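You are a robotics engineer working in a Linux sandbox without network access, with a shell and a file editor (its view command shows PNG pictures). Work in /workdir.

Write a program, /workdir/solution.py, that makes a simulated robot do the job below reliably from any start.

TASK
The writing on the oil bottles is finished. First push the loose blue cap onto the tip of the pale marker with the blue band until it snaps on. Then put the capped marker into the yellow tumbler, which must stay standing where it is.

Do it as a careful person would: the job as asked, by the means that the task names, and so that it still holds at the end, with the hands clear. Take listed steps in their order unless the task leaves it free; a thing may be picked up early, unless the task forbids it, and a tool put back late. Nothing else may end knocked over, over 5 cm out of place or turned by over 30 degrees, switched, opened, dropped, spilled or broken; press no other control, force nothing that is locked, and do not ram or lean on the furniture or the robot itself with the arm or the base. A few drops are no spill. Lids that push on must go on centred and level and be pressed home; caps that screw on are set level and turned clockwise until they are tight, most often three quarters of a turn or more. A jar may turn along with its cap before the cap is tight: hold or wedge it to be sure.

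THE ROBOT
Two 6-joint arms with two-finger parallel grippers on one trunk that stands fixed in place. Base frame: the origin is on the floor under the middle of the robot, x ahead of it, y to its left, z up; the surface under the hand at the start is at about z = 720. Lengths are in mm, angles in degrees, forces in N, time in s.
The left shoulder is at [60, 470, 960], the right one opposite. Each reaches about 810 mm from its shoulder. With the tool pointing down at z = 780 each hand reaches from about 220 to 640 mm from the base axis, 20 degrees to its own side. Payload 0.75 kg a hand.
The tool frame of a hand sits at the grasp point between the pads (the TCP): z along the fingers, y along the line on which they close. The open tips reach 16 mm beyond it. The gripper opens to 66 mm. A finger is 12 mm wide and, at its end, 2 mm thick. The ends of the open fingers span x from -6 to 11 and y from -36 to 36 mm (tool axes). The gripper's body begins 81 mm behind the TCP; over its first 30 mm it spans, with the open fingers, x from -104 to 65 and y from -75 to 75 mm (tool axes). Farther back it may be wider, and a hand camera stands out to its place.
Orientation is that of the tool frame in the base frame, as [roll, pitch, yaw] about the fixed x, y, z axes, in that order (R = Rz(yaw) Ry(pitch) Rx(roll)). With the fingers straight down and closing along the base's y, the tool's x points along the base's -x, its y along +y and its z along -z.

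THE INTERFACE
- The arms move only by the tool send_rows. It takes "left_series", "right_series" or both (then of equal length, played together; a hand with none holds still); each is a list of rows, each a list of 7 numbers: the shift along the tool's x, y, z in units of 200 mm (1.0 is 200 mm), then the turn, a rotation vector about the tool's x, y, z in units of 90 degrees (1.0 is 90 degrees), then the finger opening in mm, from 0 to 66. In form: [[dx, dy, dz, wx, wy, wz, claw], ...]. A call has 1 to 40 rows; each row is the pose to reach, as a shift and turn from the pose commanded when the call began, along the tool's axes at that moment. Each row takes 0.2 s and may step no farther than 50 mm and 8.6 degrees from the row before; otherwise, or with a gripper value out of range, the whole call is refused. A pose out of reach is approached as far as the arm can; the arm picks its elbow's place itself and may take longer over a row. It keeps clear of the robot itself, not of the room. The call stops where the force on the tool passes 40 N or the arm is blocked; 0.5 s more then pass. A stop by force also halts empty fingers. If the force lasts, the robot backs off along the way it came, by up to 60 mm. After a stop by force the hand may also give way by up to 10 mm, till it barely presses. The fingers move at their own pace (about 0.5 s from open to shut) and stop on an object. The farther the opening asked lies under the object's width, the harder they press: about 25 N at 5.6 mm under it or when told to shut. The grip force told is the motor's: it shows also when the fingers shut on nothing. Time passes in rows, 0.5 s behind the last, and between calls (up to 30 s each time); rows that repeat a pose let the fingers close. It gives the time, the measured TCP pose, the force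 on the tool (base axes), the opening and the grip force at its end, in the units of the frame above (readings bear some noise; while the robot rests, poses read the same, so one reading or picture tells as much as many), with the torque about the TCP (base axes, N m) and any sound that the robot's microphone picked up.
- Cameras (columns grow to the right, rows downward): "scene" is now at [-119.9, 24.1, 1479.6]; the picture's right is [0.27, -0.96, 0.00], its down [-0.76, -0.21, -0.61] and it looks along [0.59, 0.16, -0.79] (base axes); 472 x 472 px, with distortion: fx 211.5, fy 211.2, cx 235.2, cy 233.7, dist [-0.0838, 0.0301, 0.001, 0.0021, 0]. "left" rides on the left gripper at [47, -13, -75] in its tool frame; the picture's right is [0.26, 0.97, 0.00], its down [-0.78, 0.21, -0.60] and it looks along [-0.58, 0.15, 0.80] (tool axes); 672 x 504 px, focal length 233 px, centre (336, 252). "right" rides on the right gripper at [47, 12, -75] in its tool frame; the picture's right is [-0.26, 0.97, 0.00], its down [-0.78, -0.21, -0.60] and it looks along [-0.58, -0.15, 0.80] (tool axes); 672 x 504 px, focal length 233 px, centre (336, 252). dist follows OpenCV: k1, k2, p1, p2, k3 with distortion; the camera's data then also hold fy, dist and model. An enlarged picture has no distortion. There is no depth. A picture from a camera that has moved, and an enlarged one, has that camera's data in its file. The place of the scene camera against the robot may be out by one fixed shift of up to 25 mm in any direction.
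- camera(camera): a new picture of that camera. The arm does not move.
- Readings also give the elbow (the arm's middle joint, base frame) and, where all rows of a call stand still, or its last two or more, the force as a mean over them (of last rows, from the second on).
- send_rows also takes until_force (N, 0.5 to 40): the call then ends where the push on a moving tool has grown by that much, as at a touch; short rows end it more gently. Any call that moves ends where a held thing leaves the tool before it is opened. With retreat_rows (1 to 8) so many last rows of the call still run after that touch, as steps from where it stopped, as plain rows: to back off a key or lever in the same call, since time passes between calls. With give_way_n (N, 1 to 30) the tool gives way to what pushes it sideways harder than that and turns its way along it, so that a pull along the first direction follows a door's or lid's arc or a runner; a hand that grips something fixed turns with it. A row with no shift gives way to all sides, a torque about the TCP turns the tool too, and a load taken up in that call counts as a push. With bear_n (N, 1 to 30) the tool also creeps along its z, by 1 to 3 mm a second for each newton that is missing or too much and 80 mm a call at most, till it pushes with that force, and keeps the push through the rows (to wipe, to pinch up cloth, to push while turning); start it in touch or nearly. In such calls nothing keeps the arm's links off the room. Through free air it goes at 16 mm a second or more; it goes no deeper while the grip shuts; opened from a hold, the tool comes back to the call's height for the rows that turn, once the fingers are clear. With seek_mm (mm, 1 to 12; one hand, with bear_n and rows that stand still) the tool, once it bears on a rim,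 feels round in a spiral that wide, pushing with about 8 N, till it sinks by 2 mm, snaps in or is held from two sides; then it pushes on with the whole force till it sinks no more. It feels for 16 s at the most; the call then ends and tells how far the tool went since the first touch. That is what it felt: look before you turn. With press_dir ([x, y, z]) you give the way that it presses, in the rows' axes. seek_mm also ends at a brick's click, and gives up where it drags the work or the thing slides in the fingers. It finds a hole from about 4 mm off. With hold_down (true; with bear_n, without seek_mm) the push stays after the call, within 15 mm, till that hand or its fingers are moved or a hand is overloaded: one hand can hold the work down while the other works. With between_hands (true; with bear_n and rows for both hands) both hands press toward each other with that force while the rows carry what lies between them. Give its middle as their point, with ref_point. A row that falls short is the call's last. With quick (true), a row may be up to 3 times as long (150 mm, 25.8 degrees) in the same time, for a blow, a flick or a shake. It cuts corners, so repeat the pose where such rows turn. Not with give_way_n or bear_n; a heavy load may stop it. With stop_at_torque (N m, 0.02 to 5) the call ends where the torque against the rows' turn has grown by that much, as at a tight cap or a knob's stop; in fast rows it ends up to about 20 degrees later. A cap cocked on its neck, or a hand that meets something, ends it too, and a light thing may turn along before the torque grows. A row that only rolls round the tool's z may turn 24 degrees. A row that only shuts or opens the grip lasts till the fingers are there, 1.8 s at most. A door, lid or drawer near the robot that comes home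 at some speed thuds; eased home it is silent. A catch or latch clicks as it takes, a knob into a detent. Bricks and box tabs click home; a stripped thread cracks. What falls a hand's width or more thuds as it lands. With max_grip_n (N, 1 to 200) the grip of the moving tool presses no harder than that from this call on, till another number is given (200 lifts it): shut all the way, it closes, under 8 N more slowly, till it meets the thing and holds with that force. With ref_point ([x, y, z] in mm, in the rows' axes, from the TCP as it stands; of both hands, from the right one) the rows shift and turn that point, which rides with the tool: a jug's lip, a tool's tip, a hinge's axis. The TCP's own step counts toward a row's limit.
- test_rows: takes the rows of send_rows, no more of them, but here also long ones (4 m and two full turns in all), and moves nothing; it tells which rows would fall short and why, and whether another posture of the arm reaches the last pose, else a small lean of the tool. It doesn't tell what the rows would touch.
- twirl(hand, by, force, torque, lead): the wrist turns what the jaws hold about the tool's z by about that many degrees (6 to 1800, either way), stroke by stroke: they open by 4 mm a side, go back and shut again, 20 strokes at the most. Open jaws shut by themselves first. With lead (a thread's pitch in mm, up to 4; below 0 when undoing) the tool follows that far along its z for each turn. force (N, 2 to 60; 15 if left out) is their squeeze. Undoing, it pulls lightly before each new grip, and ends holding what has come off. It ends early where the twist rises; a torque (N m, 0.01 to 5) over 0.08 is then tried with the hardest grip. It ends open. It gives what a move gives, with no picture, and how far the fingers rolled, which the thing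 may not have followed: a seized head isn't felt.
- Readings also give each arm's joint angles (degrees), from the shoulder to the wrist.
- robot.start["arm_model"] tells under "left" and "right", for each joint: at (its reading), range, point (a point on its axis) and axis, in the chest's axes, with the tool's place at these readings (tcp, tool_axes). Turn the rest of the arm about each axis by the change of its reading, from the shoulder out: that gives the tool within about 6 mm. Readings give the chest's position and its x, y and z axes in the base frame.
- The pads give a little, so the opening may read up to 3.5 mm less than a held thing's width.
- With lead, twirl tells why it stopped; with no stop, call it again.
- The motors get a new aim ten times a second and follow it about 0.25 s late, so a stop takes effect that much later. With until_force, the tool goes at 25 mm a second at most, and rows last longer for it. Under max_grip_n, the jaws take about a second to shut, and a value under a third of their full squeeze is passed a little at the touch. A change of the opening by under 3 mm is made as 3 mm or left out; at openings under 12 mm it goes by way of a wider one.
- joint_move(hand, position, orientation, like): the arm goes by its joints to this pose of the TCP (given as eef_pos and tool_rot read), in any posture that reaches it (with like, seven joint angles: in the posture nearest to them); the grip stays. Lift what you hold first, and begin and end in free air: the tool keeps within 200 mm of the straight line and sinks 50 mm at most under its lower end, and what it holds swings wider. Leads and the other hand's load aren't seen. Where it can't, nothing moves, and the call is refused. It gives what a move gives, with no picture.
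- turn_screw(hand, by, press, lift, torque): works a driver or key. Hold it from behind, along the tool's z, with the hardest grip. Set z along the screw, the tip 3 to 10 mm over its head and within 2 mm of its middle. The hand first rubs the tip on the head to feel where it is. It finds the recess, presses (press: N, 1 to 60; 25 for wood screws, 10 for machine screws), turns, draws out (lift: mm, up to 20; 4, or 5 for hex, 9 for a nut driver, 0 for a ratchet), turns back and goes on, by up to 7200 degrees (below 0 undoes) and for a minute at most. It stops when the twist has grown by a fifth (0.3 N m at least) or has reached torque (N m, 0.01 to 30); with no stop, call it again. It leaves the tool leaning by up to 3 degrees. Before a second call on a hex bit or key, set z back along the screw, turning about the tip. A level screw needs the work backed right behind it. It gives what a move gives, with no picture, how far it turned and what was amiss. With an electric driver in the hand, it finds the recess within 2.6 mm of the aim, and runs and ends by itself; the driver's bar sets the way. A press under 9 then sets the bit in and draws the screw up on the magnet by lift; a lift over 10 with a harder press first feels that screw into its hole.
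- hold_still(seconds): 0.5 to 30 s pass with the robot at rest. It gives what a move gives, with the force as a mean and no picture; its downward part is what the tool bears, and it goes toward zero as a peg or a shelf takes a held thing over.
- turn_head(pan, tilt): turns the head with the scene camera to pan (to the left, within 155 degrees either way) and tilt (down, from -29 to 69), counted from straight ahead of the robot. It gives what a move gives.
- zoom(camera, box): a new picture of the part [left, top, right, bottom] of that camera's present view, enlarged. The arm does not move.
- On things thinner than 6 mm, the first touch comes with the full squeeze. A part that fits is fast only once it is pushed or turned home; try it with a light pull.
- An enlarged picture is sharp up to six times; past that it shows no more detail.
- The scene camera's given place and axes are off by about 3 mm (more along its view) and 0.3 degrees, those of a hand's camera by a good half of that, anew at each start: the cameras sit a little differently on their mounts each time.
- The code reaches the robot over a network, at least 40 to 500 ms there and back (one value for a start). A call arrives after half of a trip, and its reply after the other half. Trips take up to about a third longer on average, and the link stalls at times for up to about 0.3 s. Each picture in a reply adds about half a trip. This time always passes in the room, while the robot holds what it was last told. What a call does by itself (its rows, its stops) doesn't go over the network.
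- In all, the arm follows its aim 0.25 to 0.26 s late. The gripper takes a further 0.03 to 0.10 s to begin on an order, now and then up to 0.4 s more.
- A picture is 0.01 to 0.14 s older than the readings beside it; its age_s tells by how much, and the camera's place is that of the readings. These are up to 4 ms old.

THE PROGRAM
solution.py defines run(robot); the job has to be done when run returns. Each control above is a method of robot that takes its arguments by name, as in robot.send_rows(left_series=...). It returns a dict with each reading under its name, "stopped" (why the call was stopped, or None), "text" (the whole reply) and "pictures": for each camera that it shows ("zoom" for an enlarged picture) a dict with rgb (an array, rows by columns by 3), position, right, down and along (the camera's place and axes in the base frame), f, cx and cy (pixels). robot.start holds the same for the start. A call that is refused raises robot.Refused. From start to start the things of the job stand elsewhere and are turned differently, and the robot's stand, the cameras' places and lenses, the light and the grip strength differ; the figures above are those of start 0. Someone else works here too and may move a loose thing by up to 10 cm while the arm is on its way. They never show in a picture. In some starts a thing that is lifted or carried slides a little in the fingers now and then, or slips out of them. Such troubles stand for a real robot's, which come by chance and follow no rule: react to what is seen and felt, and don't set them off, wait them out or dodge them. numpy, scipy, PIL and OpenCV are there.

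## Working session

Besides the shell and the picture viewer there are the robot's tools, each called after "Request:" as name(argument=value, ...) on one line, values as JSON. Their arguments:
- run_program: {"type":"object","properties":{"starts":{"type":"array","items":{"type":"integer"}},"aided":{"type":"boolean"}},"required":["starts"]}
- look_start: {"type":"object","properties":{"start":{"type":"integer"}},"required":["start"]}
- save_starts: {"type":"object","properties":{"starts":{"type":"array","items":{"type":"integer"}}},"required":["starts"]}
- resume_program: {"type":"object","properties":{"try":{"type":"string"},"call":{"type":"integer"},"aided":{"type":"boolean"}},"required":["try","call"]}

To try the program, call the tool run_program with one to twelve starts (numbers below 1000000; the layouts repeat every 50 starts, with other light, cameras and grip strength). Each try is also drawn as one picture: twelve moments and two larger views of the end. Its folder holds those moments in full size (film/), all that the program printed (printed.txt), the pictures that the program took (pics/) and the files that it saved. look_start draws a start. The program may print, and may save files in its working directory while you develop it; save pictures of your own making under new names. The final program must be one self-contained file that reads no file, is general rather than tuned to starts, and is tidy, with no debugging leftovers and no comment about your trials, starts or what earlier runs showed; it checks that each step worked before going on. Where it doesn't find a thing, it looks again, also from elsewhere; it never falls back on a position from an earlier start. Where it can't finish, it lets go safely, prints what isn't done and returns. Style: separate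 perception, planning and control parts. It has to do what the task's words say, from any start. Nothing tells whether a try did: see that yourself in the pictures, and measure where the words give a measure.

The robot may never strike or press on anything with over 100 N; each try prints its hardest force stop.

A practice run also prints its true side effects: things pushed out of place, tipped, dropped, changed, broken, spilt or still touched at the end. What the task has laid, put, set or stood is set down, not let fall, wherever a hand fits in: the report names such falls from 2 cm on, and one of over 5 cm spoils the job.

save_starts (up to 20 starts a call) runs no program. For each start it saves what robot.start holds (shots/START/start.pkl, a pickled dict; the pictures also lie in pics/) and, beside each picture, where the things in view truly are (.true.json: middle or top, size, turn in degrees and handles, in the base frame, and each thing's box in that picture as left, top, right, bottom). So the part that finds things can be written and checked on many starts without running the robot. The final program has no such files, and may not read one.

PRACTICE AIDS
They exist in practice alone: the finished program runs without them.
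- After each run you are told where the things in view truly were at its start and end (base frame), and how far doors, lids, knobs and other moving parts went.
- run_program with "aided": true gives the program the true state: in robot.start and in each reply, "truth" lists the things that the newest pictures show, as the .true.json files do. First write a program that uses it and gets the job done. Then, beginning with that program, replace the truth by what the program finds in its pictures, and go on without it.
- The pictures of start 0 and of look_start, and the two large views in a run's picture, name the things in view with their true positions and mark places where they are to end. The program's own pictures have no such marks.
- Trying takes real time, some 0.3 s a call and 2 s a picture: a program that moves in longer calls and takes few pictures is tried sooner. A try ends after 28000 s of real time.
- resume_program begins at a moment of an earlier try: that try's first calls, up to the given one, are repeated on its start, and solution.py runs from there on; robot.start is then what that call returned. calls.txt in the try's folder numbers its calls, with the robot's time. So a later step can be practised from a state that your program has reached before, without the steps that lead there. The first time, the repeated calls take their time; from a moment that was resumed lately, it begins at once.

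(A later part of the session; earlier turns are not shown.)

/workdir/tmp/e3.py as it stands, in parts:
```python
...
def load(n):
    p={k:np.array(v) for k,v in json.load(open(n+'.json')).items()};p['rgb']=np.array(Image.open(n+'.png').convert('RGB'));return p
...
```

View /workdir/tmp/a.png

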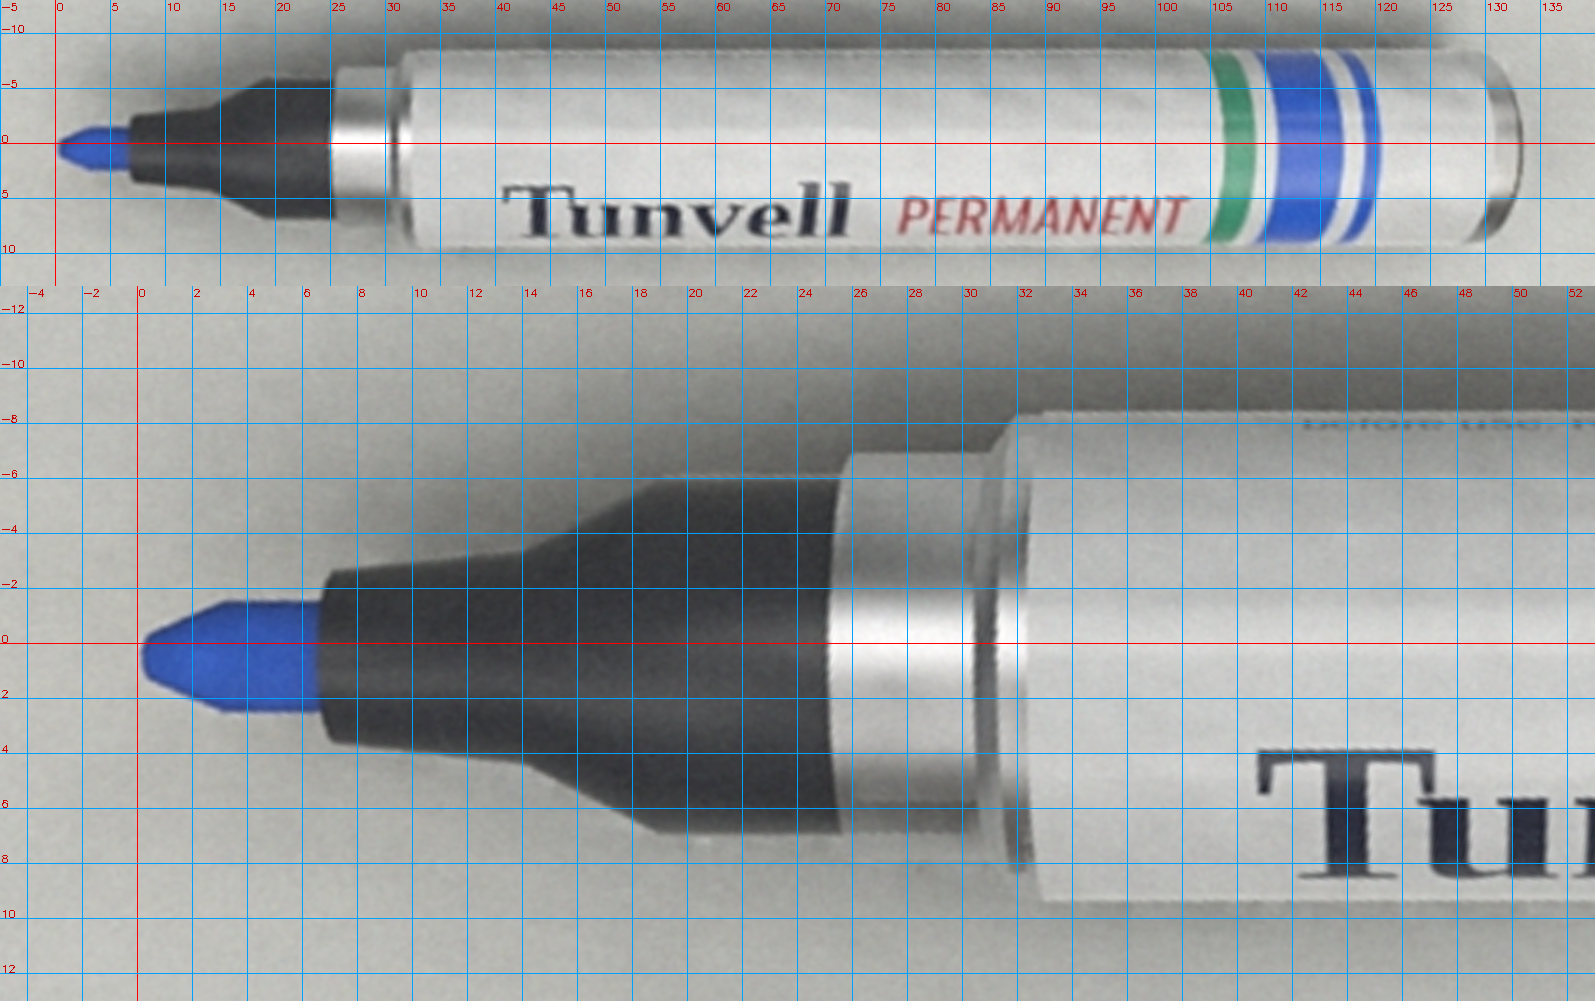

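```bash
mkdir -p /workdir/src; cd /workdir; cat > src/a_geometry.py <<'E'
"""Cap the marker with two hands, then stand it in the yellow tumbler.

Lengths are in mm, angles in degrees, forces in N. A pose is a 4 x 4 matrix. The things are bodies
of revolution; the z axis of a thing's pose is its axis.
"""
import itertools
from dataclasses import dataclass

import cv2
import numpy as np
from scipy import ndimage
from scipy.spatial.transform import Rotation

# ======================================================================================
# Geometry and the shapes of the things
# ======================================================================================

X, Y, Z = np.eye(3)
TABLE_Z = 720.0


def unit(v):
    return np.asarray(v, float) / np.linalg.norm(v)


def turn(axis, degrees):
    return Rotation.from_rotvec(unit(axis) * degrees, degrees=True).as_matrix()


def angle_between(a, b):
    return float(np.degrees(np.arccos(np.clip(unit(a) @ unit(b), -1, 1))))


def pose(rotation=np.eye(3), position=(0, 0, 0)):
    result = np.eye(4)
    result[:3, :3], result[:3, 3] = rotation, position
    return result


def pose_along(position, axis, side=None):
    """The pose with its z along `axis` and its x as near to `side` as can be."""
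    z = unit(axis)
    side = np.eye(3)[np.argmin(np.abs(z))] if side is None else side
    y = unit(np.cross(z, side))
    return pose(np.column_stack([np.cross(y, z), y, z]), position)


def inverse(t):
    return pose(t[:3, :3].T, -t[:3, :3].T @ t[:3, 3])


def apply(t, points):
    return np.asarray(points, float) @ t[:3, :3].T + t[:3, 3]


def shifted(t, shift):
    return pose(t[:3, :3], t[:3, 3] + shift)


def twist(step):
    """The pose for a shift and a rotation vector, six numbers."""
    return pose(Rotation.from_rotvec(step[3:], degrees=True).as_matrix(), step[:3])


def step_between(a, b):
    """Shift and rotation vector from pose a to pose b, in the axes of a."""
    d = inverse(a) @ b
    return np.r_[d[:3, 3], Rotation.from_matrix(d[:3, :3]).as_rotvec(degrees=True)]


def on_axis(t, along):
    return t[:3, 3] + along * t[:3, 2]


def heading(degrees):
    return turn(Z, degrees) @ X


@dataclass(frozen=True)
class Shape:
    """A body of revolution, as convex parts: (colour, ((place on the axis, radius), ...))."""
    name: str
    parts: tuple

    @property
    def span(self):
        places = [s for _, rings in self.parts for s, _ in rings]
        return min(places), max(places)

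    @property
    def middle(self):
        return sum(self.span) / 2

    @property
    def radius(self):
        return max(r for _, rings in self.parts for _, r in rings)


def band(colour, start, end, radius=8.9):
    return colour, ((start, radius), (end, radius))


# The marker's axis runs from its nib to its rear end, the cap's from its top to its mouth.
MARKER_LENGTH, SHOULDER, CAP_LENGTH, CAP_RADIUS = 130.0, 31.0, 36.0, 9.5
SEATED = SHOULDER - CAP_LENGTH      # where the top of a seated cap lies on the marker's axis
BARREL = (band("pale", SHOULDER, 103.3), band("green", 103.3, 106.3), band("pale", 106.3, 108.2),
          band("blue", 108.2, 114.2), band("pale", 114.2, 116.0), band("blue", 116.0, 117.4),
          band("pale", 117.4, MARKER_LENGTH))
TIP = (("blue", ((0, 0.7), (3, 2), (6.8, 2))), ("dark", ((6.8, 3.1), (14, 3.8))),
       ("dark", ((14, 3.8), (18.7, 6.45), (25.5, 6.45))), band("pale", 25.5, SHOULDER, 6.95))
CAP_RINGS = ((0, 8.5), (1.2, CAP_RADIUS), (CAP_LENGTH, CAP_RADIUS))
MARKER = Shape("marker", TIP + BARREL)
CAP = Shape("cap", (("blue", CAP_RINGS),))
CAPPED = Shape("capped marker", (("blue", tuple((s + SEATED, r) for s, r in CAP_RINGS)),) + BARREL)
TUMBLER_HEIGHT, TUMBLER_FLOOR, TUMBLER_FOOT, TUMBLER_RIM = 141.0, 7.0, 32.0, 46.0
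TUMBLER = Shape("tumbler", (("yellow", ((0, TUMBLER_FOOT), (TUMBLER_HEIGHT, TUMBLER_RIM))),))
E
cat > src/b_perception.py <<'E'


# ======================================================================================
# Perception
# ======================================================================================

class View:
    """One picture with its camera, and maps of how strongly each pixel shows each colour."""

    def __init__(self, picture, white):
        self.f, self.centre = picture["f"], np.array([picture["cx"], picture["cy"]], float)
        axes = np.column_stack([picture["right"], picture["down"], picture["along"]])
        self.pose = pose(Rotation.from_matrix(axes).as_matrix(), picture["position"])
        self.rgb = picture["rgb"]
        self.size = np.array(self.rgb.shape[1::-1])
        r, g, b = cv2.split(cv2.GaussianBlur(self.rgb.astype(np.float32), (0, 0), 0.7)
                            / white.astype(np.float32))
        self.light = (r + g + b) / 3
        self.colour = {"blue": np.maximum(b - np.maximum(r, g), 0),
                       "green": np.maximum(g - np.maximum(r, b), 0) * 2,
                       "yellow": np.maximum(np.minimum(r, g) - b, 0),
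                       "dark": np.maximum(0.7 - self.light, 0)}

    def project(self, points, camera=None):
        local = apply(inverse(self.pose if camera is None else camera), points)
        return self.centre + self.f * local[..., :2] / np.maximum(local[..., 2:], 1.0)

    def ray(self, pixel):
        return self.pose[:3, :3] @ unit(np.r_[(np.asarray(pixel) - self.centre) / self.f, 1])

    def at_height(self, pixel, z):
        ray = self.ray(pixel)
        return self.pose[:3, 3] + ray * (z - self.pose[2, 3]) / min(ray[2], -1e-3)

    def scale(self, point):
        """Pixels per mm at a point."""
        return self.f / max((point - self.pose[:3, 3]) @ self.pose[:3, 2], 20.0)

    def inside(self, pixels, margin=0):
        return np.all((pixels >= margin) & (pixels <= self.size - margin), axis=-1)

    def mask(self, colour):
        if colour == "dark":
            return (self.light < 0.42) & (self.colour["blue"] < 0.1)
        return self.colour[colour] > 0.06 + 0.14 * self.light


def white_of(rgb):
    """The colour of the white table: that of the bright, nearly grey pixels."""
    pixels = rgb.reshape(-1, 3).astype(float)
    grey = pixels[np.ptp(pixels, axis=1) < 0.25 * pixels.max(axis=1)]
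    light = grey.sum(axis=1)
    return np.median(grey[light >= np.percentile(light, 92)], axis=0)


def sample(image, pixels, order=1):
    return ndimage.map_coordinates(image, [pixels[..., 1] - 0.5, pixels[..., 0] - 0.5],
                                   order=order, mode="nearest")


def ring_points(rings, count=48):
    a = np.linspace(0, 2 * np.pi, count, endpoint=False)
    return np.vstack([np.column_stack([r * np.cos(a), r * np.sin(a), np.full(count, s)])
                      for s, r in rings])


def paint(view, things):
    """Draw the parts of (shape, pose) things from far to near.

    Gives the picture of part numbers and, for each part, its thing's number, its colour and the
    corners of its outline in the thing's frame and in the picture.
    """
    order = []
    for number, (shape, place) in enumerate(things):
        eye = apply(inverse(place), view.pose[:3, 3])
        far = np.linalg.norm(eye - shape.middle * Z)
        for colour, rings in shape.parts:
            order.append((-far, -max(rings[0][0] - eye[2], eye[2] - rings[-1][0]), number, colour, rings))
    canvas, parts = np.full(view.size[::-1], -1, np.int32), []
    for _, _, number, colour, rings in sorted(order):
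        local = ring_points(rings)
        pixels = view.project(apply(things[number][1], local))
        if np.abs(pixels).max() < 2e4:
            hull = cv2.convexHull(pixels.astype(np.float32), returnPoints=False).ravel()
            cv2.fillConvexPoly(canvas, np.round((pixels[hull] - 0.5) * 16).astype(np.int32),
                               len(parts), shift=4)
            parts.append((number, colour, local[hull], pixels[hull]))
    return canvas, parts


@dataclass
class Edge:
    """Points on the visible outline of a coloured part, and where the picture shows them."""
    thing: int
    colour: str
    local: np.ndarray
    pixels: np.ndarray
    normals: np.ndarray
    scale: float
    offsets: np.ndarray = None
    found: np.ndarray = None
    hidden: np.ndarray = None


def outline(view, things):
    canvas, parts = paint(view, things)
    colours = np.array([part[1] for part in parts] + ["none"])
    edges = []
    for index, (number, colour, local, corners) in enumerate(parts):
        if colour == "pale":
            continue
        place = things[number][1]
        scale = view.scale(apply(place, local.mean(axis=0)))
        closed, closed_local = np.vstack([corners, corners[:1]]), np.vstack([local, local[:1]])
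        run = np.r_[0, np.cumsum(np.linalg.norm(np.diff(closed, axis=0), axis=1))]
        at = np.arange(0, run[-1], max(2.0, 0.7 * scale, run[-1] / 200))
        side = np.minimum(np.searchsorted(run, at, side="right") - 1, len(corners) - 1)
        points = np.column_stack([np.interp(at, run, column) for column in closed_local.T])
        pixels = view.project(apply(place, points))
        along = closed[side + 1] - closed[side]
        normals = along[:, ::-1] * [1, -1] / np.maximum(np.linalg.norm(along, axis=1), 1e-6)[:, None]
        inner, outer = (sample(canvas, pixels + k * normals, order=0) for k in (-1.2, 1.8))
        keep = view.inside(pixels, 3) & (inner == index) & (outer < index) & (colours[outer] != colour)
        if keep.any():
            edges.append(Edge(number, colour, points[keep], pixels[keep], normals[keep], scale))
    return edges


def match_edge(view, edge, reach):
    """Look up to `reach` mm across the outline for the step from the part's colour to a bright one.

    A step to something dark is no evidence, since a finger may cover the part there.
    """
    width = max(1.5, 0.35 * edge.scale)
    limit = max(reach * edge.scale, 2.5)
    offsets = np.linspace(-limit, limit, 2 * int(min(2 * limit, 60)) + 1)
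    points = edge.pixels[:, None] + offsets[None, :, None] * edge.normals[:, None]
    across = width * edge.normals[:, None]
    strength = view.colour[edge.colour]
    inner, outer = sample(strength, points - across), sample(strength, points + across)
    step = np.where(view.inside(points, 2) & (outer < 0.6 * inner), inner - outer, 0)
    best = np.argmax(step * (1 - 0.5 * (offsets / limit) ** 2), axis=1)
    rows = np.arange(len(best))
    near = np.abs(offsets[None] - offsets[best][:, None]) <= 1.5 * width
    weights = np.maximum(step - 0.6 * step[rows, best][:, None], 0) * near + 1e-9
    edge.offsets = (weights * offsets).sum(axis=1) / weights.sum(axis=1)
    beyond = edge.pixels + (edge.offsets + 1.5 * width)[:, None] * edge.normals
    edge.found = (step[rows, best] > 0.09) & (sample(view.light, beyond) > 0.36)
    edge.hidden = ~edge.found & (sample(view.light, edge.pixels + 1.5 * across[:, 0]) < 0.42)


class Unknown:
    """A pose to be fitted, with the spread that is allowed round its first guess, in its own axes."""

    def __init__(self, guess, shift=0.0, tilt=0.0):
        self.guess, self.step = guess, np.zeros(6)
        self.spread = np.r_[np.broadcast_to(shift, 3), np.broadcast_to(tilt, 3)].astype(float)

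    @property
    def pose(self):
        return self.guess @ twist(self.step)


class Chain:
    """A product of fixed poses and unknown ones."""

    def __init__(self, *links):
        self.links = links

    @property
    def pose(self):
        result = np.eye(4)
        for link in self.links:
            result = result @ (link if isinstance(link, np.ndarray) else link.pose)
        return result


def loose(shape, place, shift, tilt):
    """A thing that may shift and tilt about its middle: its Unknown and its Chain."""
    unknown = Unknown(place @ pose(position=shape.middle * Z), shift, (tilt, tilt, 0))
    return unknown, Chain(unknown, pose(position=-shape.middle * Z))


def fit(sights, things, unknowns, reaches=(5, 4, 3, 2, 1.2, 0.8)):
    """Adjust the unknowns till the outlines of the things lie on the edges in the pictures.

    sights: (view, Chain of its camera); things: (shape, Chain of its pose).
    Gives, for each view and thing, the share of its outline that agrees and the share that is hidden.
    """
    free = [(u, k) for u in unknowns for k in range(6) if u.spread[k] > 0]

    def match(reach):
        placed = [(shape, chain.pose) for shape, chain in things]
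        found = []
        for view, camera in sights:
            view.pose = camera.pose
            found.append(outline(view, placed))
            for edge in found[-1]:
                match_edge(view, edge, reach)
        return found

    def misses(found):
        places = [chain.pose for _, chain in things]
        out = [np.zeros(0)]
        for (view, camera), edges in zip(sights, found):
            eye = camera.pose
            for e in edges:
                moved = view.project(apply(places[e.thing], e.local), eye) - e.pixels
                out.append((((moved * e.normals).sum(axis=1) - e.offsets) / (0.5 + 0.1 * e.scale))[e.found])
        return np.concatenate(out)

    for reach in reaches:
        found = match(reach)
        now = misses(found)
        slopes = np.zeros((len(now), len(free)))
        for column, (u, k) in enumerate(free):
            u.step[k] += 0.01
            slopes[:, column] = (misses(found) - now) / 0.01 * u.spread[k]
            u.step[k] -= 0.01
        before = np.array([u.step[k] / u.spread[k] for u, k in free])
        change = np.zeros(len(free))
        for softness in reach * np.array([4, 2, 1.2, 1.2, 1.2]):
            weighted = slopes.T * 0.1 / (1 + ((now + slopes @ change) / softness) ** 2) ** 2
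            change = -np.linalg.solve(weighted @ slopes + np.eye(len(free)), weighted @ now + before)
        for (u, k), amount in zip(free, change):
            u.step[k] += amount * u.spread[k]

    agree, hidden, total = np.zeros((3, len(sights), len(things)))
    for row, edges in enumerate(match(1.5)):
        for e in edges:
            agree[row, e.thing] += np.sum(e.found & (np.abs(e.offsets) < 0.8 + 0.3 * e.scale))
            hidden[row, e.thing] += e.hidden.sum()
            total[row, e.thing] += len(e.found)
    return agree / np.maximum(total, 1), hidden / np.maximum(total, 1)
E
cat > dev.py <<'E'
import pickle,json,glob,sys
from PIL import Image
for f in ['a_geometry','b_perception']: exec(open(f'/workdir/src/{f}.py').read())
np.set_printoptions(precision=2,suppress=True,linewidth=200)
def loadpic(n):
    p={k:(np.array(v) if isinstance(v,list) else v) for k,v in json.load(open(n+'.json')).items()};p['rgb']=np.array(Image.open(n+'.png').convert('RGB'));return p
def draw(view,things,up=1,reach=1.5):
    im=cv2.resize(view.rgb,None,fx=up,fy=up,interpolation=cv2.INTER_CUBIC)
    for e in outline(view,things):
        match_edge(view,e,reach)
        for p,o,f,h in zip(e.pixels,e.offsets,e.found,e.hidden):
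            c=(0,255,0) if f and abs(o)<0.8+0.3*e.scale else (255,160,0) if f else (255,0,255) if h else (255,0,0)
            cv2.circle(im,tuple(np.floor(p*up).astype(int)),1,c,-1)
    return im
def sheet(ims,cols,name='/workdir/tmp/a.png',size=None):
    if size: ims=[cv2.resize(i,(int(i.shape[1]*size/i.shape[0]),size),interpolation=cv2.INTER_AREA) for i in ims]
    H=max(i.shape[0] for i in ims);W=max(i.shape[1] for i in ims)
    out=np.zeros((H*((len(ims)+cols-1)//cols),W*cols,3),np.uint8)
    for k,i in enumerate(ims): out[k//cols*H:k//cols*H+i.shape[0],k%cols*W:k%cols*W+i.shape[1]]=i
    Image.fromarray(out).save(name)
E
cat > tmp/e4.py <<'E'
exec(open('/workdir/dev.py').read())
import time
D='/workdir/runs/003_start0/pics/'
wr=white_of(loadpic(D+'000_right')['rgb']);ws=white_of(loadpic(D+'000_scene')['rgb']);print(wr,ws)
cap=pose_along([340,-121,756],-Z);ax=heading(88);mk=pose_along(np.array([352,59,729])-65*ax,ax)
ims=[]
for n,w,shape,pl,sh in [('004',wr,CAP,cap,0),('008',wr,CAP,cap,0),('011',wr,MARKER,mk,[0,-2,0]),('012',wr,MARKER,mk,[0,-2,0]),('001',ws,CAP,cap,[14,-7,0]),('001',ws,MARKER,mk,[14,-7,0])]:
    v=View(loadpic(D+n+'_zoom'),w)
    u,c=loose(shape,shifted(pl,sh),20,8)
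    t=time.time()
    q=fit([(v,Chain(v.pose))],[(shape,c)],[u])
    print(n,q,on_axis(c.pose,shape.middle),c.pose[:3,2],time.time()-t)
    ims.append(draw(v,[(shape,c.pose)]))
sheet(ims,3)
E
python3 tmp/e4.py
```

```text
[237. 237. 232.] [250. 248. 238.]
004 (array([[0.67]]), array([[0.01]])) [ 337.12 -122.58  740.46] [ 0.02  0.   -1.  ] 0.01631951332092285
008 (array([[0.83]]), array([[0.07]])) [ 340.16 -121.46  731.75] [-0.04  0.03 -1.  ] 0.017838239669799805
011 (array([[0.9]]), array([[0.01]])) [352.55  56.34 727.57] [ 0.05  1.   -0.01] 0.03339385986328125
012 (array([[0.88]]), array([[0.01]])) [353.13  55.79 725.98] [ 0.05  1.   -0.01] 0.032656192779541016
001 (array([[0.79]]), array([[0.08]])) [ 355.1  -122.91  735.93] [ 0.02  0.   -1.  ] 0.008404970169067383
001 (array([[0.92]]), array([[0.01]])) [367.64  56.66 726.9 ] [ 0.03  1.   -0.  ] 0.02760601043701172
```

View /workdir/tmp/a.png

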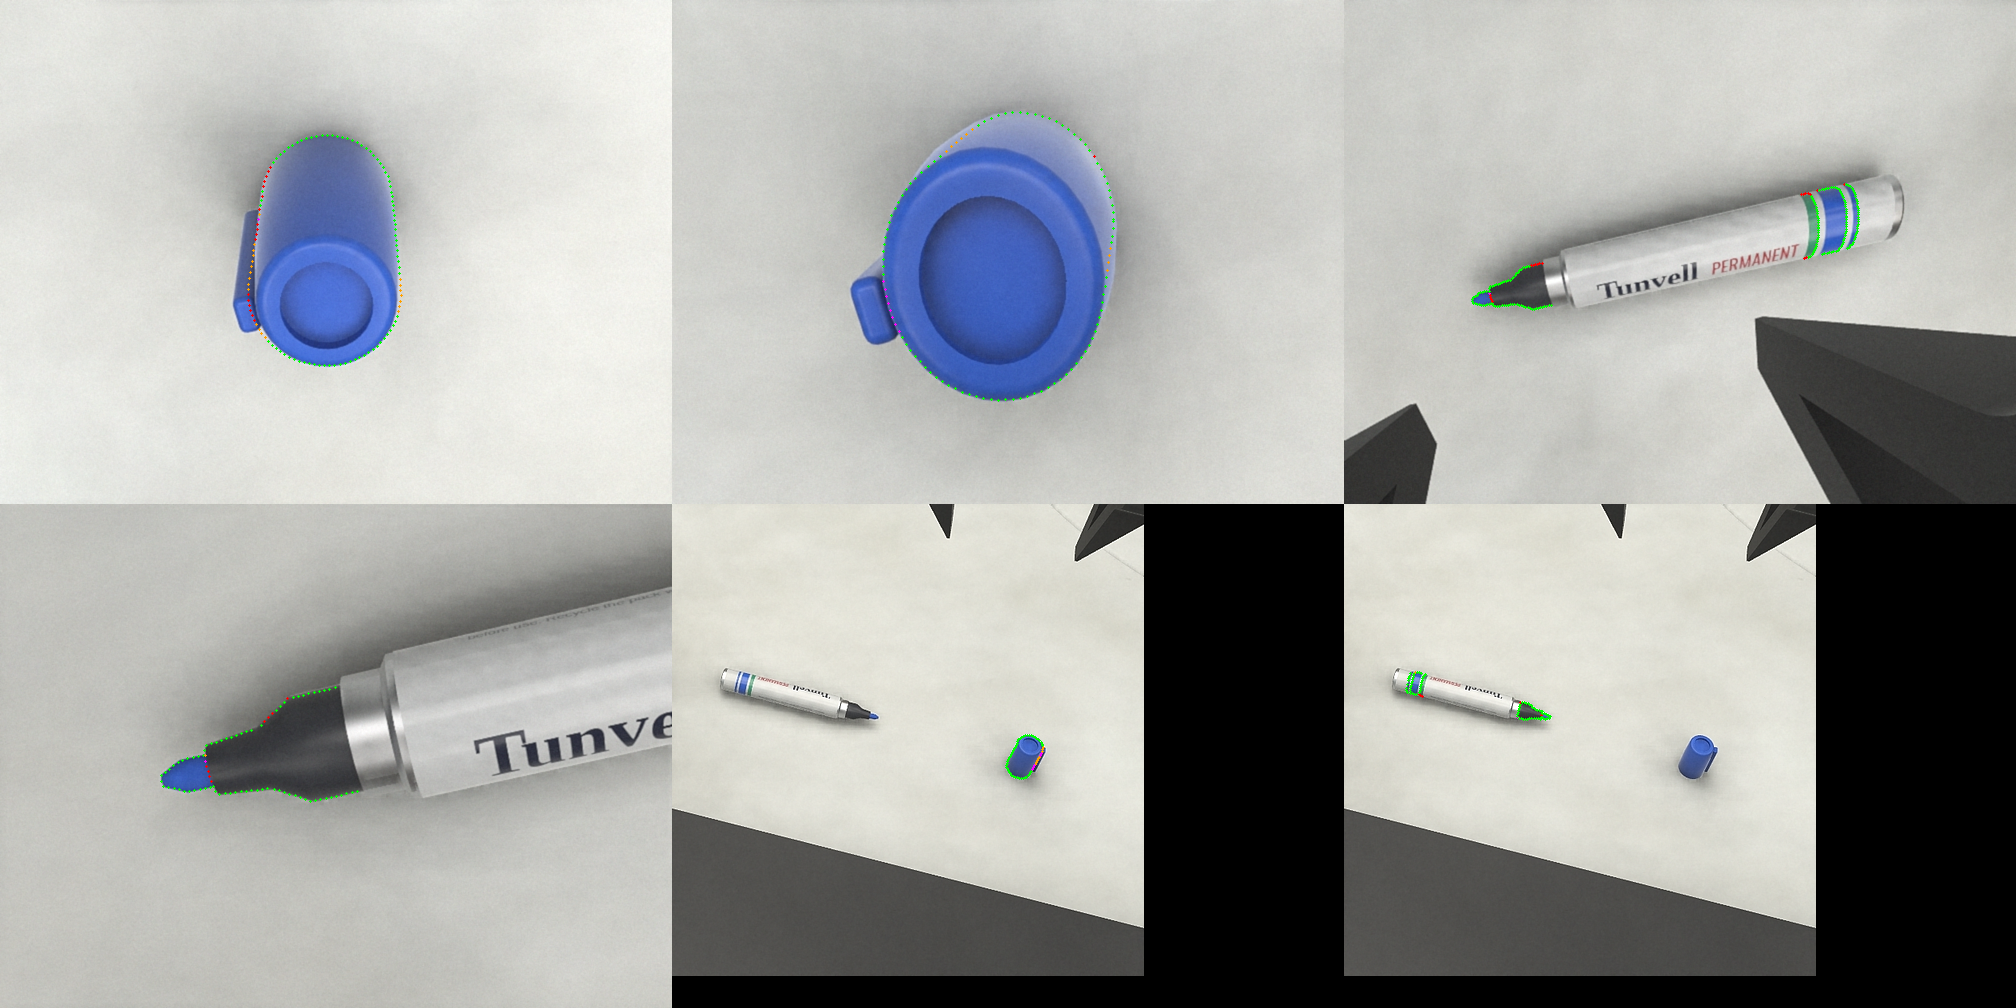

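```bash
cd /workdir; ls . src tmp runs; cat > src/c_planning.py <<'E'


# ======================================================================================
# Planning
# ======================================================================================

class Kinematics:
    """An arm with a turning base, two pitch joints and a spherical wrist, elbow up."""

    def __init__(self, model, chest):
        points = np.array(model["point"], float)
        self.shoulder = points[1] + chest
        self.upper, self.fore, self.hand = (np.linalg.norm(a - b) for a, b in (
            (points[3], points[1]), (points[5], points[3]), (np.array(model["tcp"]), points[5])))
        upper = points[3] - points[1]
        self.crook = np.degrees(np.arctan2(np.hypot(*upper[:2]), upper[2])) - model["at"][1]
        self.limits = np.array(model["range"], float)[[0, 1, 3, 4, 5, 6]]
        self.limits[4, 0] = 0       # the wrist stays bent one way, clear of its singular posture

    def frames(self, q):
        """Elbow, wrist and tool pose for joint angles."""
        base = turn(Z, q[0])
        elbow = self.shoulder + self.upper * base @ turn(Y, q[1] + self.crook) @ Z
        forearm = base @ turn(Y, q[1] + q[2])
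        wrist = elbow + self.fore * forearm @ Z
        tool = forearm @ Rotation.from_euler("ZYZ", q[3:], degrees=True).as_matrix()
        return elbow, wrist, pose(tool, wrist + self.hand * tool @ Z)

    def solve(self, tool):
        """Joint angles for a tool pose, or None out of reach."""
        to_wrist = on_axis(tool, -self.hand) - self.shoulder
        distance = np.linalg.norm(to_wrist)
        if not 60 < distance < self.upper + self.fore:
            return None
        rise = np.arctan2(np.hypot(*to_wrist[:2]), to_wrist[2])
        spread = self.upper ** 2 - self.fore ** 2
        upper = np.degrees(rise - np.arccos((distance ** 2 + spread) / (2 * distance * self.upper)))
        fore = np.degrees(rise + np.arccos((distance ** 2 - spread) / (2 * distance * self.fore)))
        base = np.degrees(np.arctan2(to_wrist[1], to_wrist[0]))
        w = (turn(Z, base) @ turn(Y, fore)).T @ tool[:3, :3]
        wrist = np.degrees([np.arctan2(w[1, 2], w[0, 2]), np.arccos(np.clip(w[2, 2], -1, 1)),
                            np.arctan2(w[2, 1], -w[2, 0])])
        return np.r_[base, upper - self.crook, fore - upper + self.crook, wrist]

    def slack(self, q):
        """How far, in degrees, a posture is from joint limits, full stretch and a straight wrist."""
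        if q is None:
            return -90.0
        return float(min(np.min(q - self.limits[:, 0]), np.min(self.limits[:, 1] - q),
                         q[2] - self.crook - 8, q[4] - 10))
E
cat > build0.sh <<'E'
cat src/a_geometry.py src/b_perception.py src/c_planning.py $1 > solution.py
E
cat > tmp/x1.py <<'E'

import pickle
np.set_printoptions(precision=1,suppress=True,linewidth=200)
def tool_of(r,h): return pose(Rotation.from_euler('xyz',r[h+'_tool_rot'],degrees=True).as_matrix(),r[h+'_eef_pos'])
def run(robot):
    T={t['name']:np.array(t['centre']) for t in robot.start['truth']}
    mk,cap=T['blue marker'],T['blue marker cap']
    log=[]; last=robot.start
    def go(h,K,q1):
        nonlocal last
        t0=tool_of(last,h);q0=K.solve(t0)
        n=int(np.ceil(np.abs(q1-q0).sum()/6))+1
        ps=[K.frames(q0+(q1-q0)*k/n)[2] for k in range(1,n+1)]
        base=t0
        for i in range(0,n,18):
            rows=[(step_between(base,p)/[200,200,200,90,90,90]).tolist()+[66] for p in ps[i:i+18]]
            last=robot.send_rows(**{h+'_series':rows});base=ps[i:i+18][-1]
        print(h,q1,step_between(ps[-1],tool_of(last,h)),last[h+'_joint angles'],last['stopped'])
    rng=np.random.default_rng(1)
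    Ks={h:Kinematics(robot.start['arm_model'][h],np.array(robot.start['chest position'])) for h in ['left','right']}
    home={h:Ks[h].solve(pose(turn(Y,180),[330,s*330,1050])) for h,s in [('left',1),('right',-1)]}
    go('right',Ks['right'],home['right'])
    for h in ['left','right']:
        K=Ks[h];n=0;qs=[]
        aim=(mk+cap)/2+[0,30,0]
        cam=pose_along([47,-13 if h=='left' else 12,-75],[-.58,0,.8])
        while len(qs)<10:
            R=turn(Z,rng.uniform(-180,180))@turn(Y,180)
            R=turn(heading(rng.uniform(0,360)),rng.uniform(0,60))@R
            p=aim-R@(np.array([47,0,-75])+rng.uniform(280,340)*unit([-.2,0,1]))
            t=pose(R,p);q=K.solve(t)
            if K.slack(q)>8 and p[2]>900 and min((t[:3,3]+R@[-110,0,-100])[2],(t[:3,3]+R@[0,75,-80])[2],(t[:3,3]+R@[0,-75,-80])[2])>910 and p[0]>200: qs.append(q)
        qs.sort(key=lambda q:q[5])
        for q in qs:
            t0=tool_of(last,h);q0=K.solve(t0)
            low=min(K.frames(q0+(q-q0)*k/10)[2][2,3] for k in range(11))
            if low<885: continue
            go(h,K,q)
            c=robot.camera(camera=h)['pictures'][h]
            log.append(dict(h=h,pic=c,r={k:v for k,v in last.items() if k!='pictures'}))
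        go(h,K,home[h])
    pickle.dump(dict(log=log,start=robot.start),open('log.pkl','wb'))
E
sh build0.sh tmp/x1.py; python3 - <<'E'
exec(open('/workdir/dev.py').read());exec(open('/workdir/src/c_planning.py').read())
d=pickle.load(open('/workdir/shots/3/start.pkl','rb'))
for h in ['left','right']:
    K=Kinematics(d['arm_model'][h],np.array(d['chest position']))
    t=pose(Rotation.from_euler('xyz',d[h+'_tool_rot'],degrees=True).as_matrix(),d[h+'_eef_pos'])
    q=K.solve(t);print(K.upper,K.fore,K.hand,K.crook,q,d[h+'_joint angles'],step_between(t,K.frames(q)[2]),K.slack(q))
E
```

```text
.:
dev.py
lib0.py
pics
runs
shots
solution.py
src
start0
tmp

runs:
002_start1
003_start0
004_start0

src:
a_geometry.py
b_perception.py

tmp:
a.png
e1.py
e2.py
e3.py
e4.py
m_left.png
m_right.png
m_scene.png
305.87178686501966 300.03643112128896 199.7152723253783 11.221547422223583 [-15.69   3.15  80.15   0.13  97.36 -15.58] [15.7, 3.2, 0.0, 80.1, -0.1, 97.5, 15.6] [-0.  0.  0. -0. -0.  0.] 28.641086354174135
305.89275898589034 299.94702865672804 199.71987883032577 11.226436894797445 [ 62.22  28.46  51.88   0.03 100.46  62.12] [62.3, 28.5, 0.0, 51.9, 0.0, 100.5, 62.1] [ 0. -0.  0.  0.  0. -0.] 25.537920444158345
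```

Request:
run_program(starts=[2,10,14], aided=true)

```text
start 2: the program ran to its end; ended at 198 s after 70 calls; force stops 0; side effects: none; picture: runs/005_start2/film.png
truly, at the start (base frame, mm): blue marker middle [352.0, 109.0, 729.0], turned -2.0 degrees; yellow tumbler middle [322.0, 296.0, 791.0], turned 117.0 degrees; blue marker cap middle [340.0, -71.0, 738.0], turned -90.0 degrees
truly, at the end (base frame, mm): blue marker middle [352.0, 109.0, 729.0], turned -2.0 degrees; yellow tumbler middle [322.0, 296.0, 791.0], turned 117.0 degrees; blue marker cap middle [340.0, -71.0, 738.0], turned -90.0 degrees; maroon rag middle [617.0, -321.0, 731.0], its own corners [[577.0, -182.0, 721.0], [501.0, -407.0, 727.0], [676.0, -418.0, 724.0], [711.0, -270.0, 725.0]], 63% lying open
truly, parts that move: near sanitiser bottle press disc turns from 0 (shut) to 22 (open) degrees: 14 at the start, 14 to 14 on the way, 14 at the end
] None
left [-63.2  43.4  37.9   6.3 104.8 -66.2] [ 2.1 -4.3 20.3 -2.   0.6  0.4] [63.4, 45.5, 0.0, 38.2, -6.4, 104.5, 66.2] None
left [-71.1  23.8  80.5  18.8  74.9 -14.6] [-0.4  3.2 -4.4 -0.  -0.3 -0.7] [71.0, 23.3, 0.0, 80.2, -18.8, 75.4, 14.9] None
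left [-87.   40.9  62.3  37.5  93.9  36.6] [ 10.3   2.5 -10.7  -1.3  -0.9  -1.2] [87.2, 38.2, 0.0, 64.1, -38.1, 93.2, -35.9] None
left [-64.1  28.4  74.2  11.7  76.3  44.2] [-5.2 -2.9 15.3  1.4  1.5  1.1] [64.5, 31.0, 0.0, 72.8, -11.9, 77.2, -44.7] None
left [-59.9   1.2 111.8   9.6  45.6  76.6] [ 0.2  2.2 -2.8 -0.7 -0.3 -0.6] [59.8, 0.7, 0.0, 111.8, -9.4, 45.2, -76.3] None
left [-44.8  27.3  74.8 -12.4  76.1  89.7] [ -3.7  -2.3 -10.6  -1.3  -0.2   0.6] [44.9, 25.4, 0.0, 75.8, 12.5, 75.6, -90.0] None
left [-79.1  14.5 104.5  37.9  55.3  94.1] [-1.6 -0.7 11.5  1.4 -1.  -0.1] [78.3, 16.4, 0.0, 103.6, -37.3, 55.5, -94.6] None
left [-42.    7.4 114.8 -27.   38.6 142.1] [-3.4  1.2  0.5 -0.  -1.2  0.7] [42.0, 7.6, 0.0, 114.5, 28.1, 39.6, -143.7] None
left [-27.4 -10.4 103.5   0.   86.9 -27.4] [ 2.4  2.5  3.9  0.9  0.6 -0.1] [26.4, -10.8, 0.0, 104.7, 1.1, 86.4, 26.4] None
right [  51.7   46.5   39.4   12.    89.1 -135.1] [ 1.6  2.3 -0.8 -0.5  0.4  0.4] [51.6, 46.5, 0.0, 39.2, 11.3, 89.5, -134.8] None
right [ 44.7  30.1  72.3  22.5  69.  -83.3] [ 4.   1.1 15.1 -1.7  0.2 -0.2] [44.9, 32.2, 0.0, 71.7, 22.6, 69.3, -83.9] None
right [ 84.9  42.7  60.  -36.7  80.5 -37.9] [ 7.6 -6.9 -9.9  0.8  0.2  1. ] [84.9, 41.6, 0.0, 59.4, -37.3, 81.5, -37.8] None
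right [35.3 36.1 70.1 39.3 76.  36.9] [-4.8 -5.4 13.6  1.   0.9  0.1] [35.6, 38.0, 0.0, 69.6, 39.2, 76.1, 36.3] None
right [ 48.7   7.4 115.4  39.9  30.4  58.1] [ 0.1  4.8 -3.3 -0.6 -0.2  0.1] [48.6, 7.1, 0.0, 114.8, 39.4, 30.5, 58.9] None
right [ 74.2  32.1  63.9 -16.   76.   74.9] [-1.7 -0.3 -9.2 -0.4 -0.8  0.8] [74.6, 31.1, 0.0, 63.9, -16.6, 76.4, 75.8] None
right [65.6 25.  83.7 -6.9 53.3 82.1] [ 3.9 -2.6 13.3  1.5  0.1 -1. ] [66.0, 26.8, 0.0, 83.1, -7.3, 53.6, 81.9] None
right [ 84.4  29.5  79.2 -33.7  66.7  82.4] [ -9.6  -3.6 -11.8  -0.9  -0.7   1.4] [84.2, 27.5, 0.0, 79.7, -33.9, 66.9, 82.9] None
right [ 68.5  20.5  93.1 -14.2  44.  134.7] [ 1.4 -6.2 12.6  1.4 -1.  -0.9] [68.9, 22.5, 0.0, 92.3, -14.3, 44.6, 134.3] None
right [ 65.   46.2  34.6  -3.7  92.7 138.3] [ -1.2   0.7 -15.3  -1.2   1.3   0. ] [65.0, 43.4, 0.0, 37.0, -3.7, 91.2, 138.2] None
right [ 27.4 -10.4 103.5  -0.   86.9  27.4] [-0.9  1.3  5.8 -0.2  1.1  0.4] [27.1, -9.5, 0.0, 103.6, 0.7, 86.7, 27.4] None

start 10: the program ran to its end; ended at 182 s after 64 calls; force stops 1, the hardest at 40 N; side effects: none; picture: runs/005_start10/film.png
truly, at the start (base frame, mm): blue marker middle [402.0, 59.0, 729.0], turned -2.0 degrees; yellow tumbler middle [432.0, 225.0, 791.0], turned -98.0 degrees; blue marker cap middle [390.0, -121.0, 738.0], turned -90.0 degrees
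truly, at the end (base frame, mm): blue marker middle [402.0, 59.0, 729.0], turned -2.0 degrees; yellow tumbler middle [432.0, 225.0, 791.0], turned -98.0 degrees; blue marker cap middle [390.0, -121.0, 738.0], turned -90.0 degrees
18.1  83.2  -8.3] [ 1.3 -9.  20.2 -0.7  2.2  1. ] [68.2, 40.8, 0.0, 55.5, -18.5, 83.8, 8.3] None
left [-26.   36.7  74.1 -41.4  75.7  31.6] [-1.7 -1.4  2.6  2.  -0.3 -0.2] [25.7, 37.6, 0.0, 73.6, 43.3, 76.4, -32.4] None
left [-61.7  45.2  44.4  11.3  88.4  49.2] [  5.6   2.2 -17.6  -1.9  -0.1  -0.6] [61.9, 42.8, 0.0, 45.6, -12.5, 88.3, -48.7] None
left [-82.4  59.3  27.3  40.2 104.   50.7] [-0.9  1.8  1.1 -0.2  0.1  0.2] [82.3, 60.2, 0.0, 25.8, -40.5, 104.4, -51.5] None
left [-57.4  13.2  95.5   7.8  49.4  80.6] [-2.2 -5.1 12.3  1.7  0.1  0.6] [57.6, 14.9, 0.0, 95.3, -7.9, 49.7, -80.7] None
left [-44.8  45.1  43.5 -12.   89.2  86.8] [ -3.   -2.2 -16.1  -1.9  -0.7  -0. ] [44.6, 42.0, 0.0, 46.3, 12.5, 87.6, -87.0] None
left [-74.1  24.7  88.3  35.3  57.4 102.7] [-7.3 -0.9 15.1  1.5 -0.9  0.5] [73.8, 26.9, 0.0, 88.0, -35.3, 57.4, -102.7] None
left [-42.6  18.9  97.6 -24.   43.5 137.8] [-2.2  2.1  2.1 -0.3 -1.2  0.3] [42.5, 19.5, 0.0, 97.0, 25.4, 44.2, -139.3] None
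left [-27.4 -10.4 103.5   0.   86.9 -27.4] [ 0.   0.3 -4.1  1.3 -0.7  0.1] [26.8, -11.2, 0.0, 103.6, 0.9, 86.5, 26.5] None
right [  65.5   43.5   48.7  -16.2   84.3 -165.2] [-3.9  2.1  0.2 -0.6 -0.4 -0.1] [65.5, 42.8, 0.0, 50.1, -16.7, 84.1, -165.0] None
right [  44.4   45.    42.1   12.5   89.5 -142.4] [-0.2 -2.6 -0.   0.2  0.1 -0.8] [44.6, 45.2, 0.0, 41.6, 12.6, 89.4, -143.0] None
right [ 48.7  44.2  35.8   5.   97.4 -68. ] [ 1.2 -1.9  4.9 -0.7  0.2  0.3] [48.5, 45.6, 0.0, 34.2, 5.1, 98.4, -67.9] None
right [ 78.7  33.6  76.4 -38.4  71.1 -38.2] [-4.8  5.  10.  -0.9  0.9 -0.5] [78.7, 35.3, 0.0, 75.9, -38.5, 71.5, -37.9] None
right [ 66.8  25.4  74.9 -15.2  69.8  68.7] [ 3.6 -1.4  3.2  0.6  0.4 -0.5] [67.0, 25.6, 0.0, 75.3, -15.1, 69.9, 68.4] None
right [57.1 21.3 89.6 -3.7 50.4 72.2] [-0.6  5.3 -4.7 -0.6  0.  -0.1] [57.1, 21.2, 0.0, 88.7, -3.3, 50.8, 71.9] None
right [ 77.3  21.9  91.7 -34.9  58.9  79.4] [-5.5  1.  -4.4 -0.7 -0.9  1.1] [77.3, 21.4, 0.0, 91.6, -35.5, 58.6, 80.4] None
right [62.4 50.2 31.9 -9.4 97.1 86.6] [ 0.1 -2.1 -7.2 -0.6 -0.2 -0.7] [62.6, 48.5, 0.0, 33.8, -9.5, 96.4, 86.0] None
right [ 57.8  38.8  48.2  -2.9  86.2 131.6] [ 16.   -8.6  31.2   3.4  -6.5 -34.9] [61.1, 48.3, 0.0, 36.7, -7.5, 94.2, 99.5] stopped in row 7 (right hand): the force on the tool passed its limit at 40 N (the readings are from after the stop); the commanded pose is now the measured one
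right [ 27.4 -10.4 103.5  -0.   86.9  27.4] [-1.8  0.3  2.9 -0.1  0.7 -0.2] [27.0, -9.6, 0.0, 103.3, 0.4, 87.0, 26.8] None

start 14: the program ran to its end; ended at 188 s after 71 calls; force stops 0; side effects: none; picture: runs/005_start14/film.png
truly, at the start (base frame, mm): blue marker middle [352.0, 59.0, 729.0], turned -2.0 degrees; yellow tumbler middle [473.0, 236.0, 791.0], turned 69.0 degrees; blue marker cap middle [340.0, -121.0, 738.0], turned -90.0 degrees
truly, at the end (base frame, mm): blue marker middle [352.0, 59.0, 729.0], turned -2.0 degrees; yellow tumbler middle [473.0, 236.0, 791.0], turned 69.0 degrees; blue marker cap middle [340.0, -121.0, 738.0], turned -90.0 degrees; maroon rag middle [617.0, -370.0, 731.0], its own corners [[577.0, -232.0, 721.0], [501.0, -457.0, 727.0], [676.0, -468.0, 724.0], [711.0, -320.0, 725.0]], 63% lying open
truly, parts that move: near sanitiser bottle press disc turns from 0 (shut) to 22 (open) degrees: 14 at the start, 14 to 14 on the way, 14 at the end
6, 36.2] None
left [-72.9  33.7  63.8  18.4  81.8 -14.2] [ 1.7 -5.1 19.5 -0.1  2.   0.4] [72.8, 36.1, 0.0, 63.5, -18.1, 81.8, 14.1] None
left [-28.6  28.6  88.5 -43.2  69.4  34.2] [-1.8 -5.1  1.1  1.4  0.7  0.4] [28.9, 29.4, 0.0, 87.2, 44.0, 71.0, -34.3] None
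left [-66.4  38.7  56.3  11.5  84.1  43.5] [  5.2   4.7 -13.9  -1.9  -0.4  -1. ] [66.4, 36.9, 0.0, 56.7, -12.6, 83.9, -42.7] None
left [-87.2  56.5  32.8  38.9 105.   45.1] [-1.   0.  -0.2 -0.1 -0.   0.2] [87.3, 56.9, 0.0, 32.2, -39.1, 105.1, -45.5] None
left [-63.6   8.8 101.7  11.   48.6  72.5] [-3.4 -4.3 11.2  1.5  0.4  0.7] [64.1, 10.6, 0.0, 101.4, -11.4, 48.8, -72.3] None
left [-48.7  35.3  61.1 -12.   80.8  84.7] [ -1.3  -2.2 -14.3  -1.6  -0.7   0.2] [48.4, 33.0, 0.0, 62.7, 12.5, 80.0, -85.0] None
left [-80.3  22.7  91.6  36.1  59.7  96.5] [-6.   0.3 14.9  1.8 -0.9  0.2] [80.0, 25.3, 0.0, 90.4, -35.7, 60.3, -96.4] None
left [-47.5  13.1 106.5 -23.1  38.9 133.6] [-2.6  2.   1.  -0.1 -1.2  0.4] [47.5, 13.5, 0.0, 105.9, 24.5, 39.8, -135.0] None
left [-27.4 -10.4 103.5   0.   86.9 -27.4] [0.9 2.9 2.3 1.3 0.1 0.3] [26.2, -11.0, 0.0, 104.5, 1.3, 86.1, 25.7] None
right [  70.4   38.4   58.   -16.6   81.7 -159.3] [-0.7  3.3  0.4 -0.7 -0.1  0.4] [70.3, 38.2, 0.0, 58.4, -17.3, 81.8, -158.9] None
right [  48.3   35.    60.1   12.4   80.9 -140.4] [ 1.   1.3 19.8 -1.7 -1.5 -0.5] [48.7, 37.7, 0.0, 59.0, 12.1, 81.5, -140.8] None
right [ 84.4  32.2  78.8 -37.9  73.6 -33.1] [ 1.4 -3.7  0.4  0.4  0.9  0.7] [84.3, 32.7, 0.0, 77.9, -38.7, 74.5, -32.4] None
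right [ 42.7   1.5 123.2  44.7  32.3  48.6] [ 3.   1.5 -2.  -0.3  1.4 -0.1] [42.2, 1.4, 0.0, 123.0, 47.0, 33.6, 46.3] None
right [ 72.6  21.9  80.4 -16.3  69.4  75.1] [-3.9 -3.2 -7.7 -0.4 -0.6  0.6] [72.4, 20.6, 0.0, 80.9, -16.7, 69.6, 75.4] None
right [62.9 16.9 96.3 -6.2 48.5 79.5] [ 3.5 -0.8 12.   1.6 -0.1 -0.4] [63.4, 19.0, 0.0, 95.4, -7.0, 48.9, 80.1] None
right [ 83.8  20.5  93.9 -35.3  61.7  85.5] [-5.6 -3.6 -7.4 -1.  -0.5  1.1] [83.5, 18.7, 0.0, 95.0, -35.5, 61.1, 86.0] None
right [67.1 41.9 47.3 -9.4 90.9 92.4] [ 2.4  1.4 -4.4 -0.6 -0.4 -0.6] [67.6, 41.8, 0.0, 46.8, -9.8, 91.0, 92.1] None
right [ 61.   42.9  43.3  -1.3  92.9 110.3] [-0.6 -0.2  0.1  0.2  0.2 -0. ] [60.8, 42.9, 0.0, 43.4, -1.1, 93.0, 110.1] None
right [ 62.6  32.   59.9  -3.5  81.5 136.7] [-0.1  0.4 18.7  1.6 -1.5  0.5] [62.4, 34.7, 0.0, 58.7, -3.4, 82.2, 136.9] None
right [ 27.5 -10.4 103.4  -0.   86.9  27.5] [-0.3 -1.2 -3.1 -1.7 -0.4  0.1] [26.3, -11.2, 0.0, 103.6, 1.4, 86.5, 26.2] None
```

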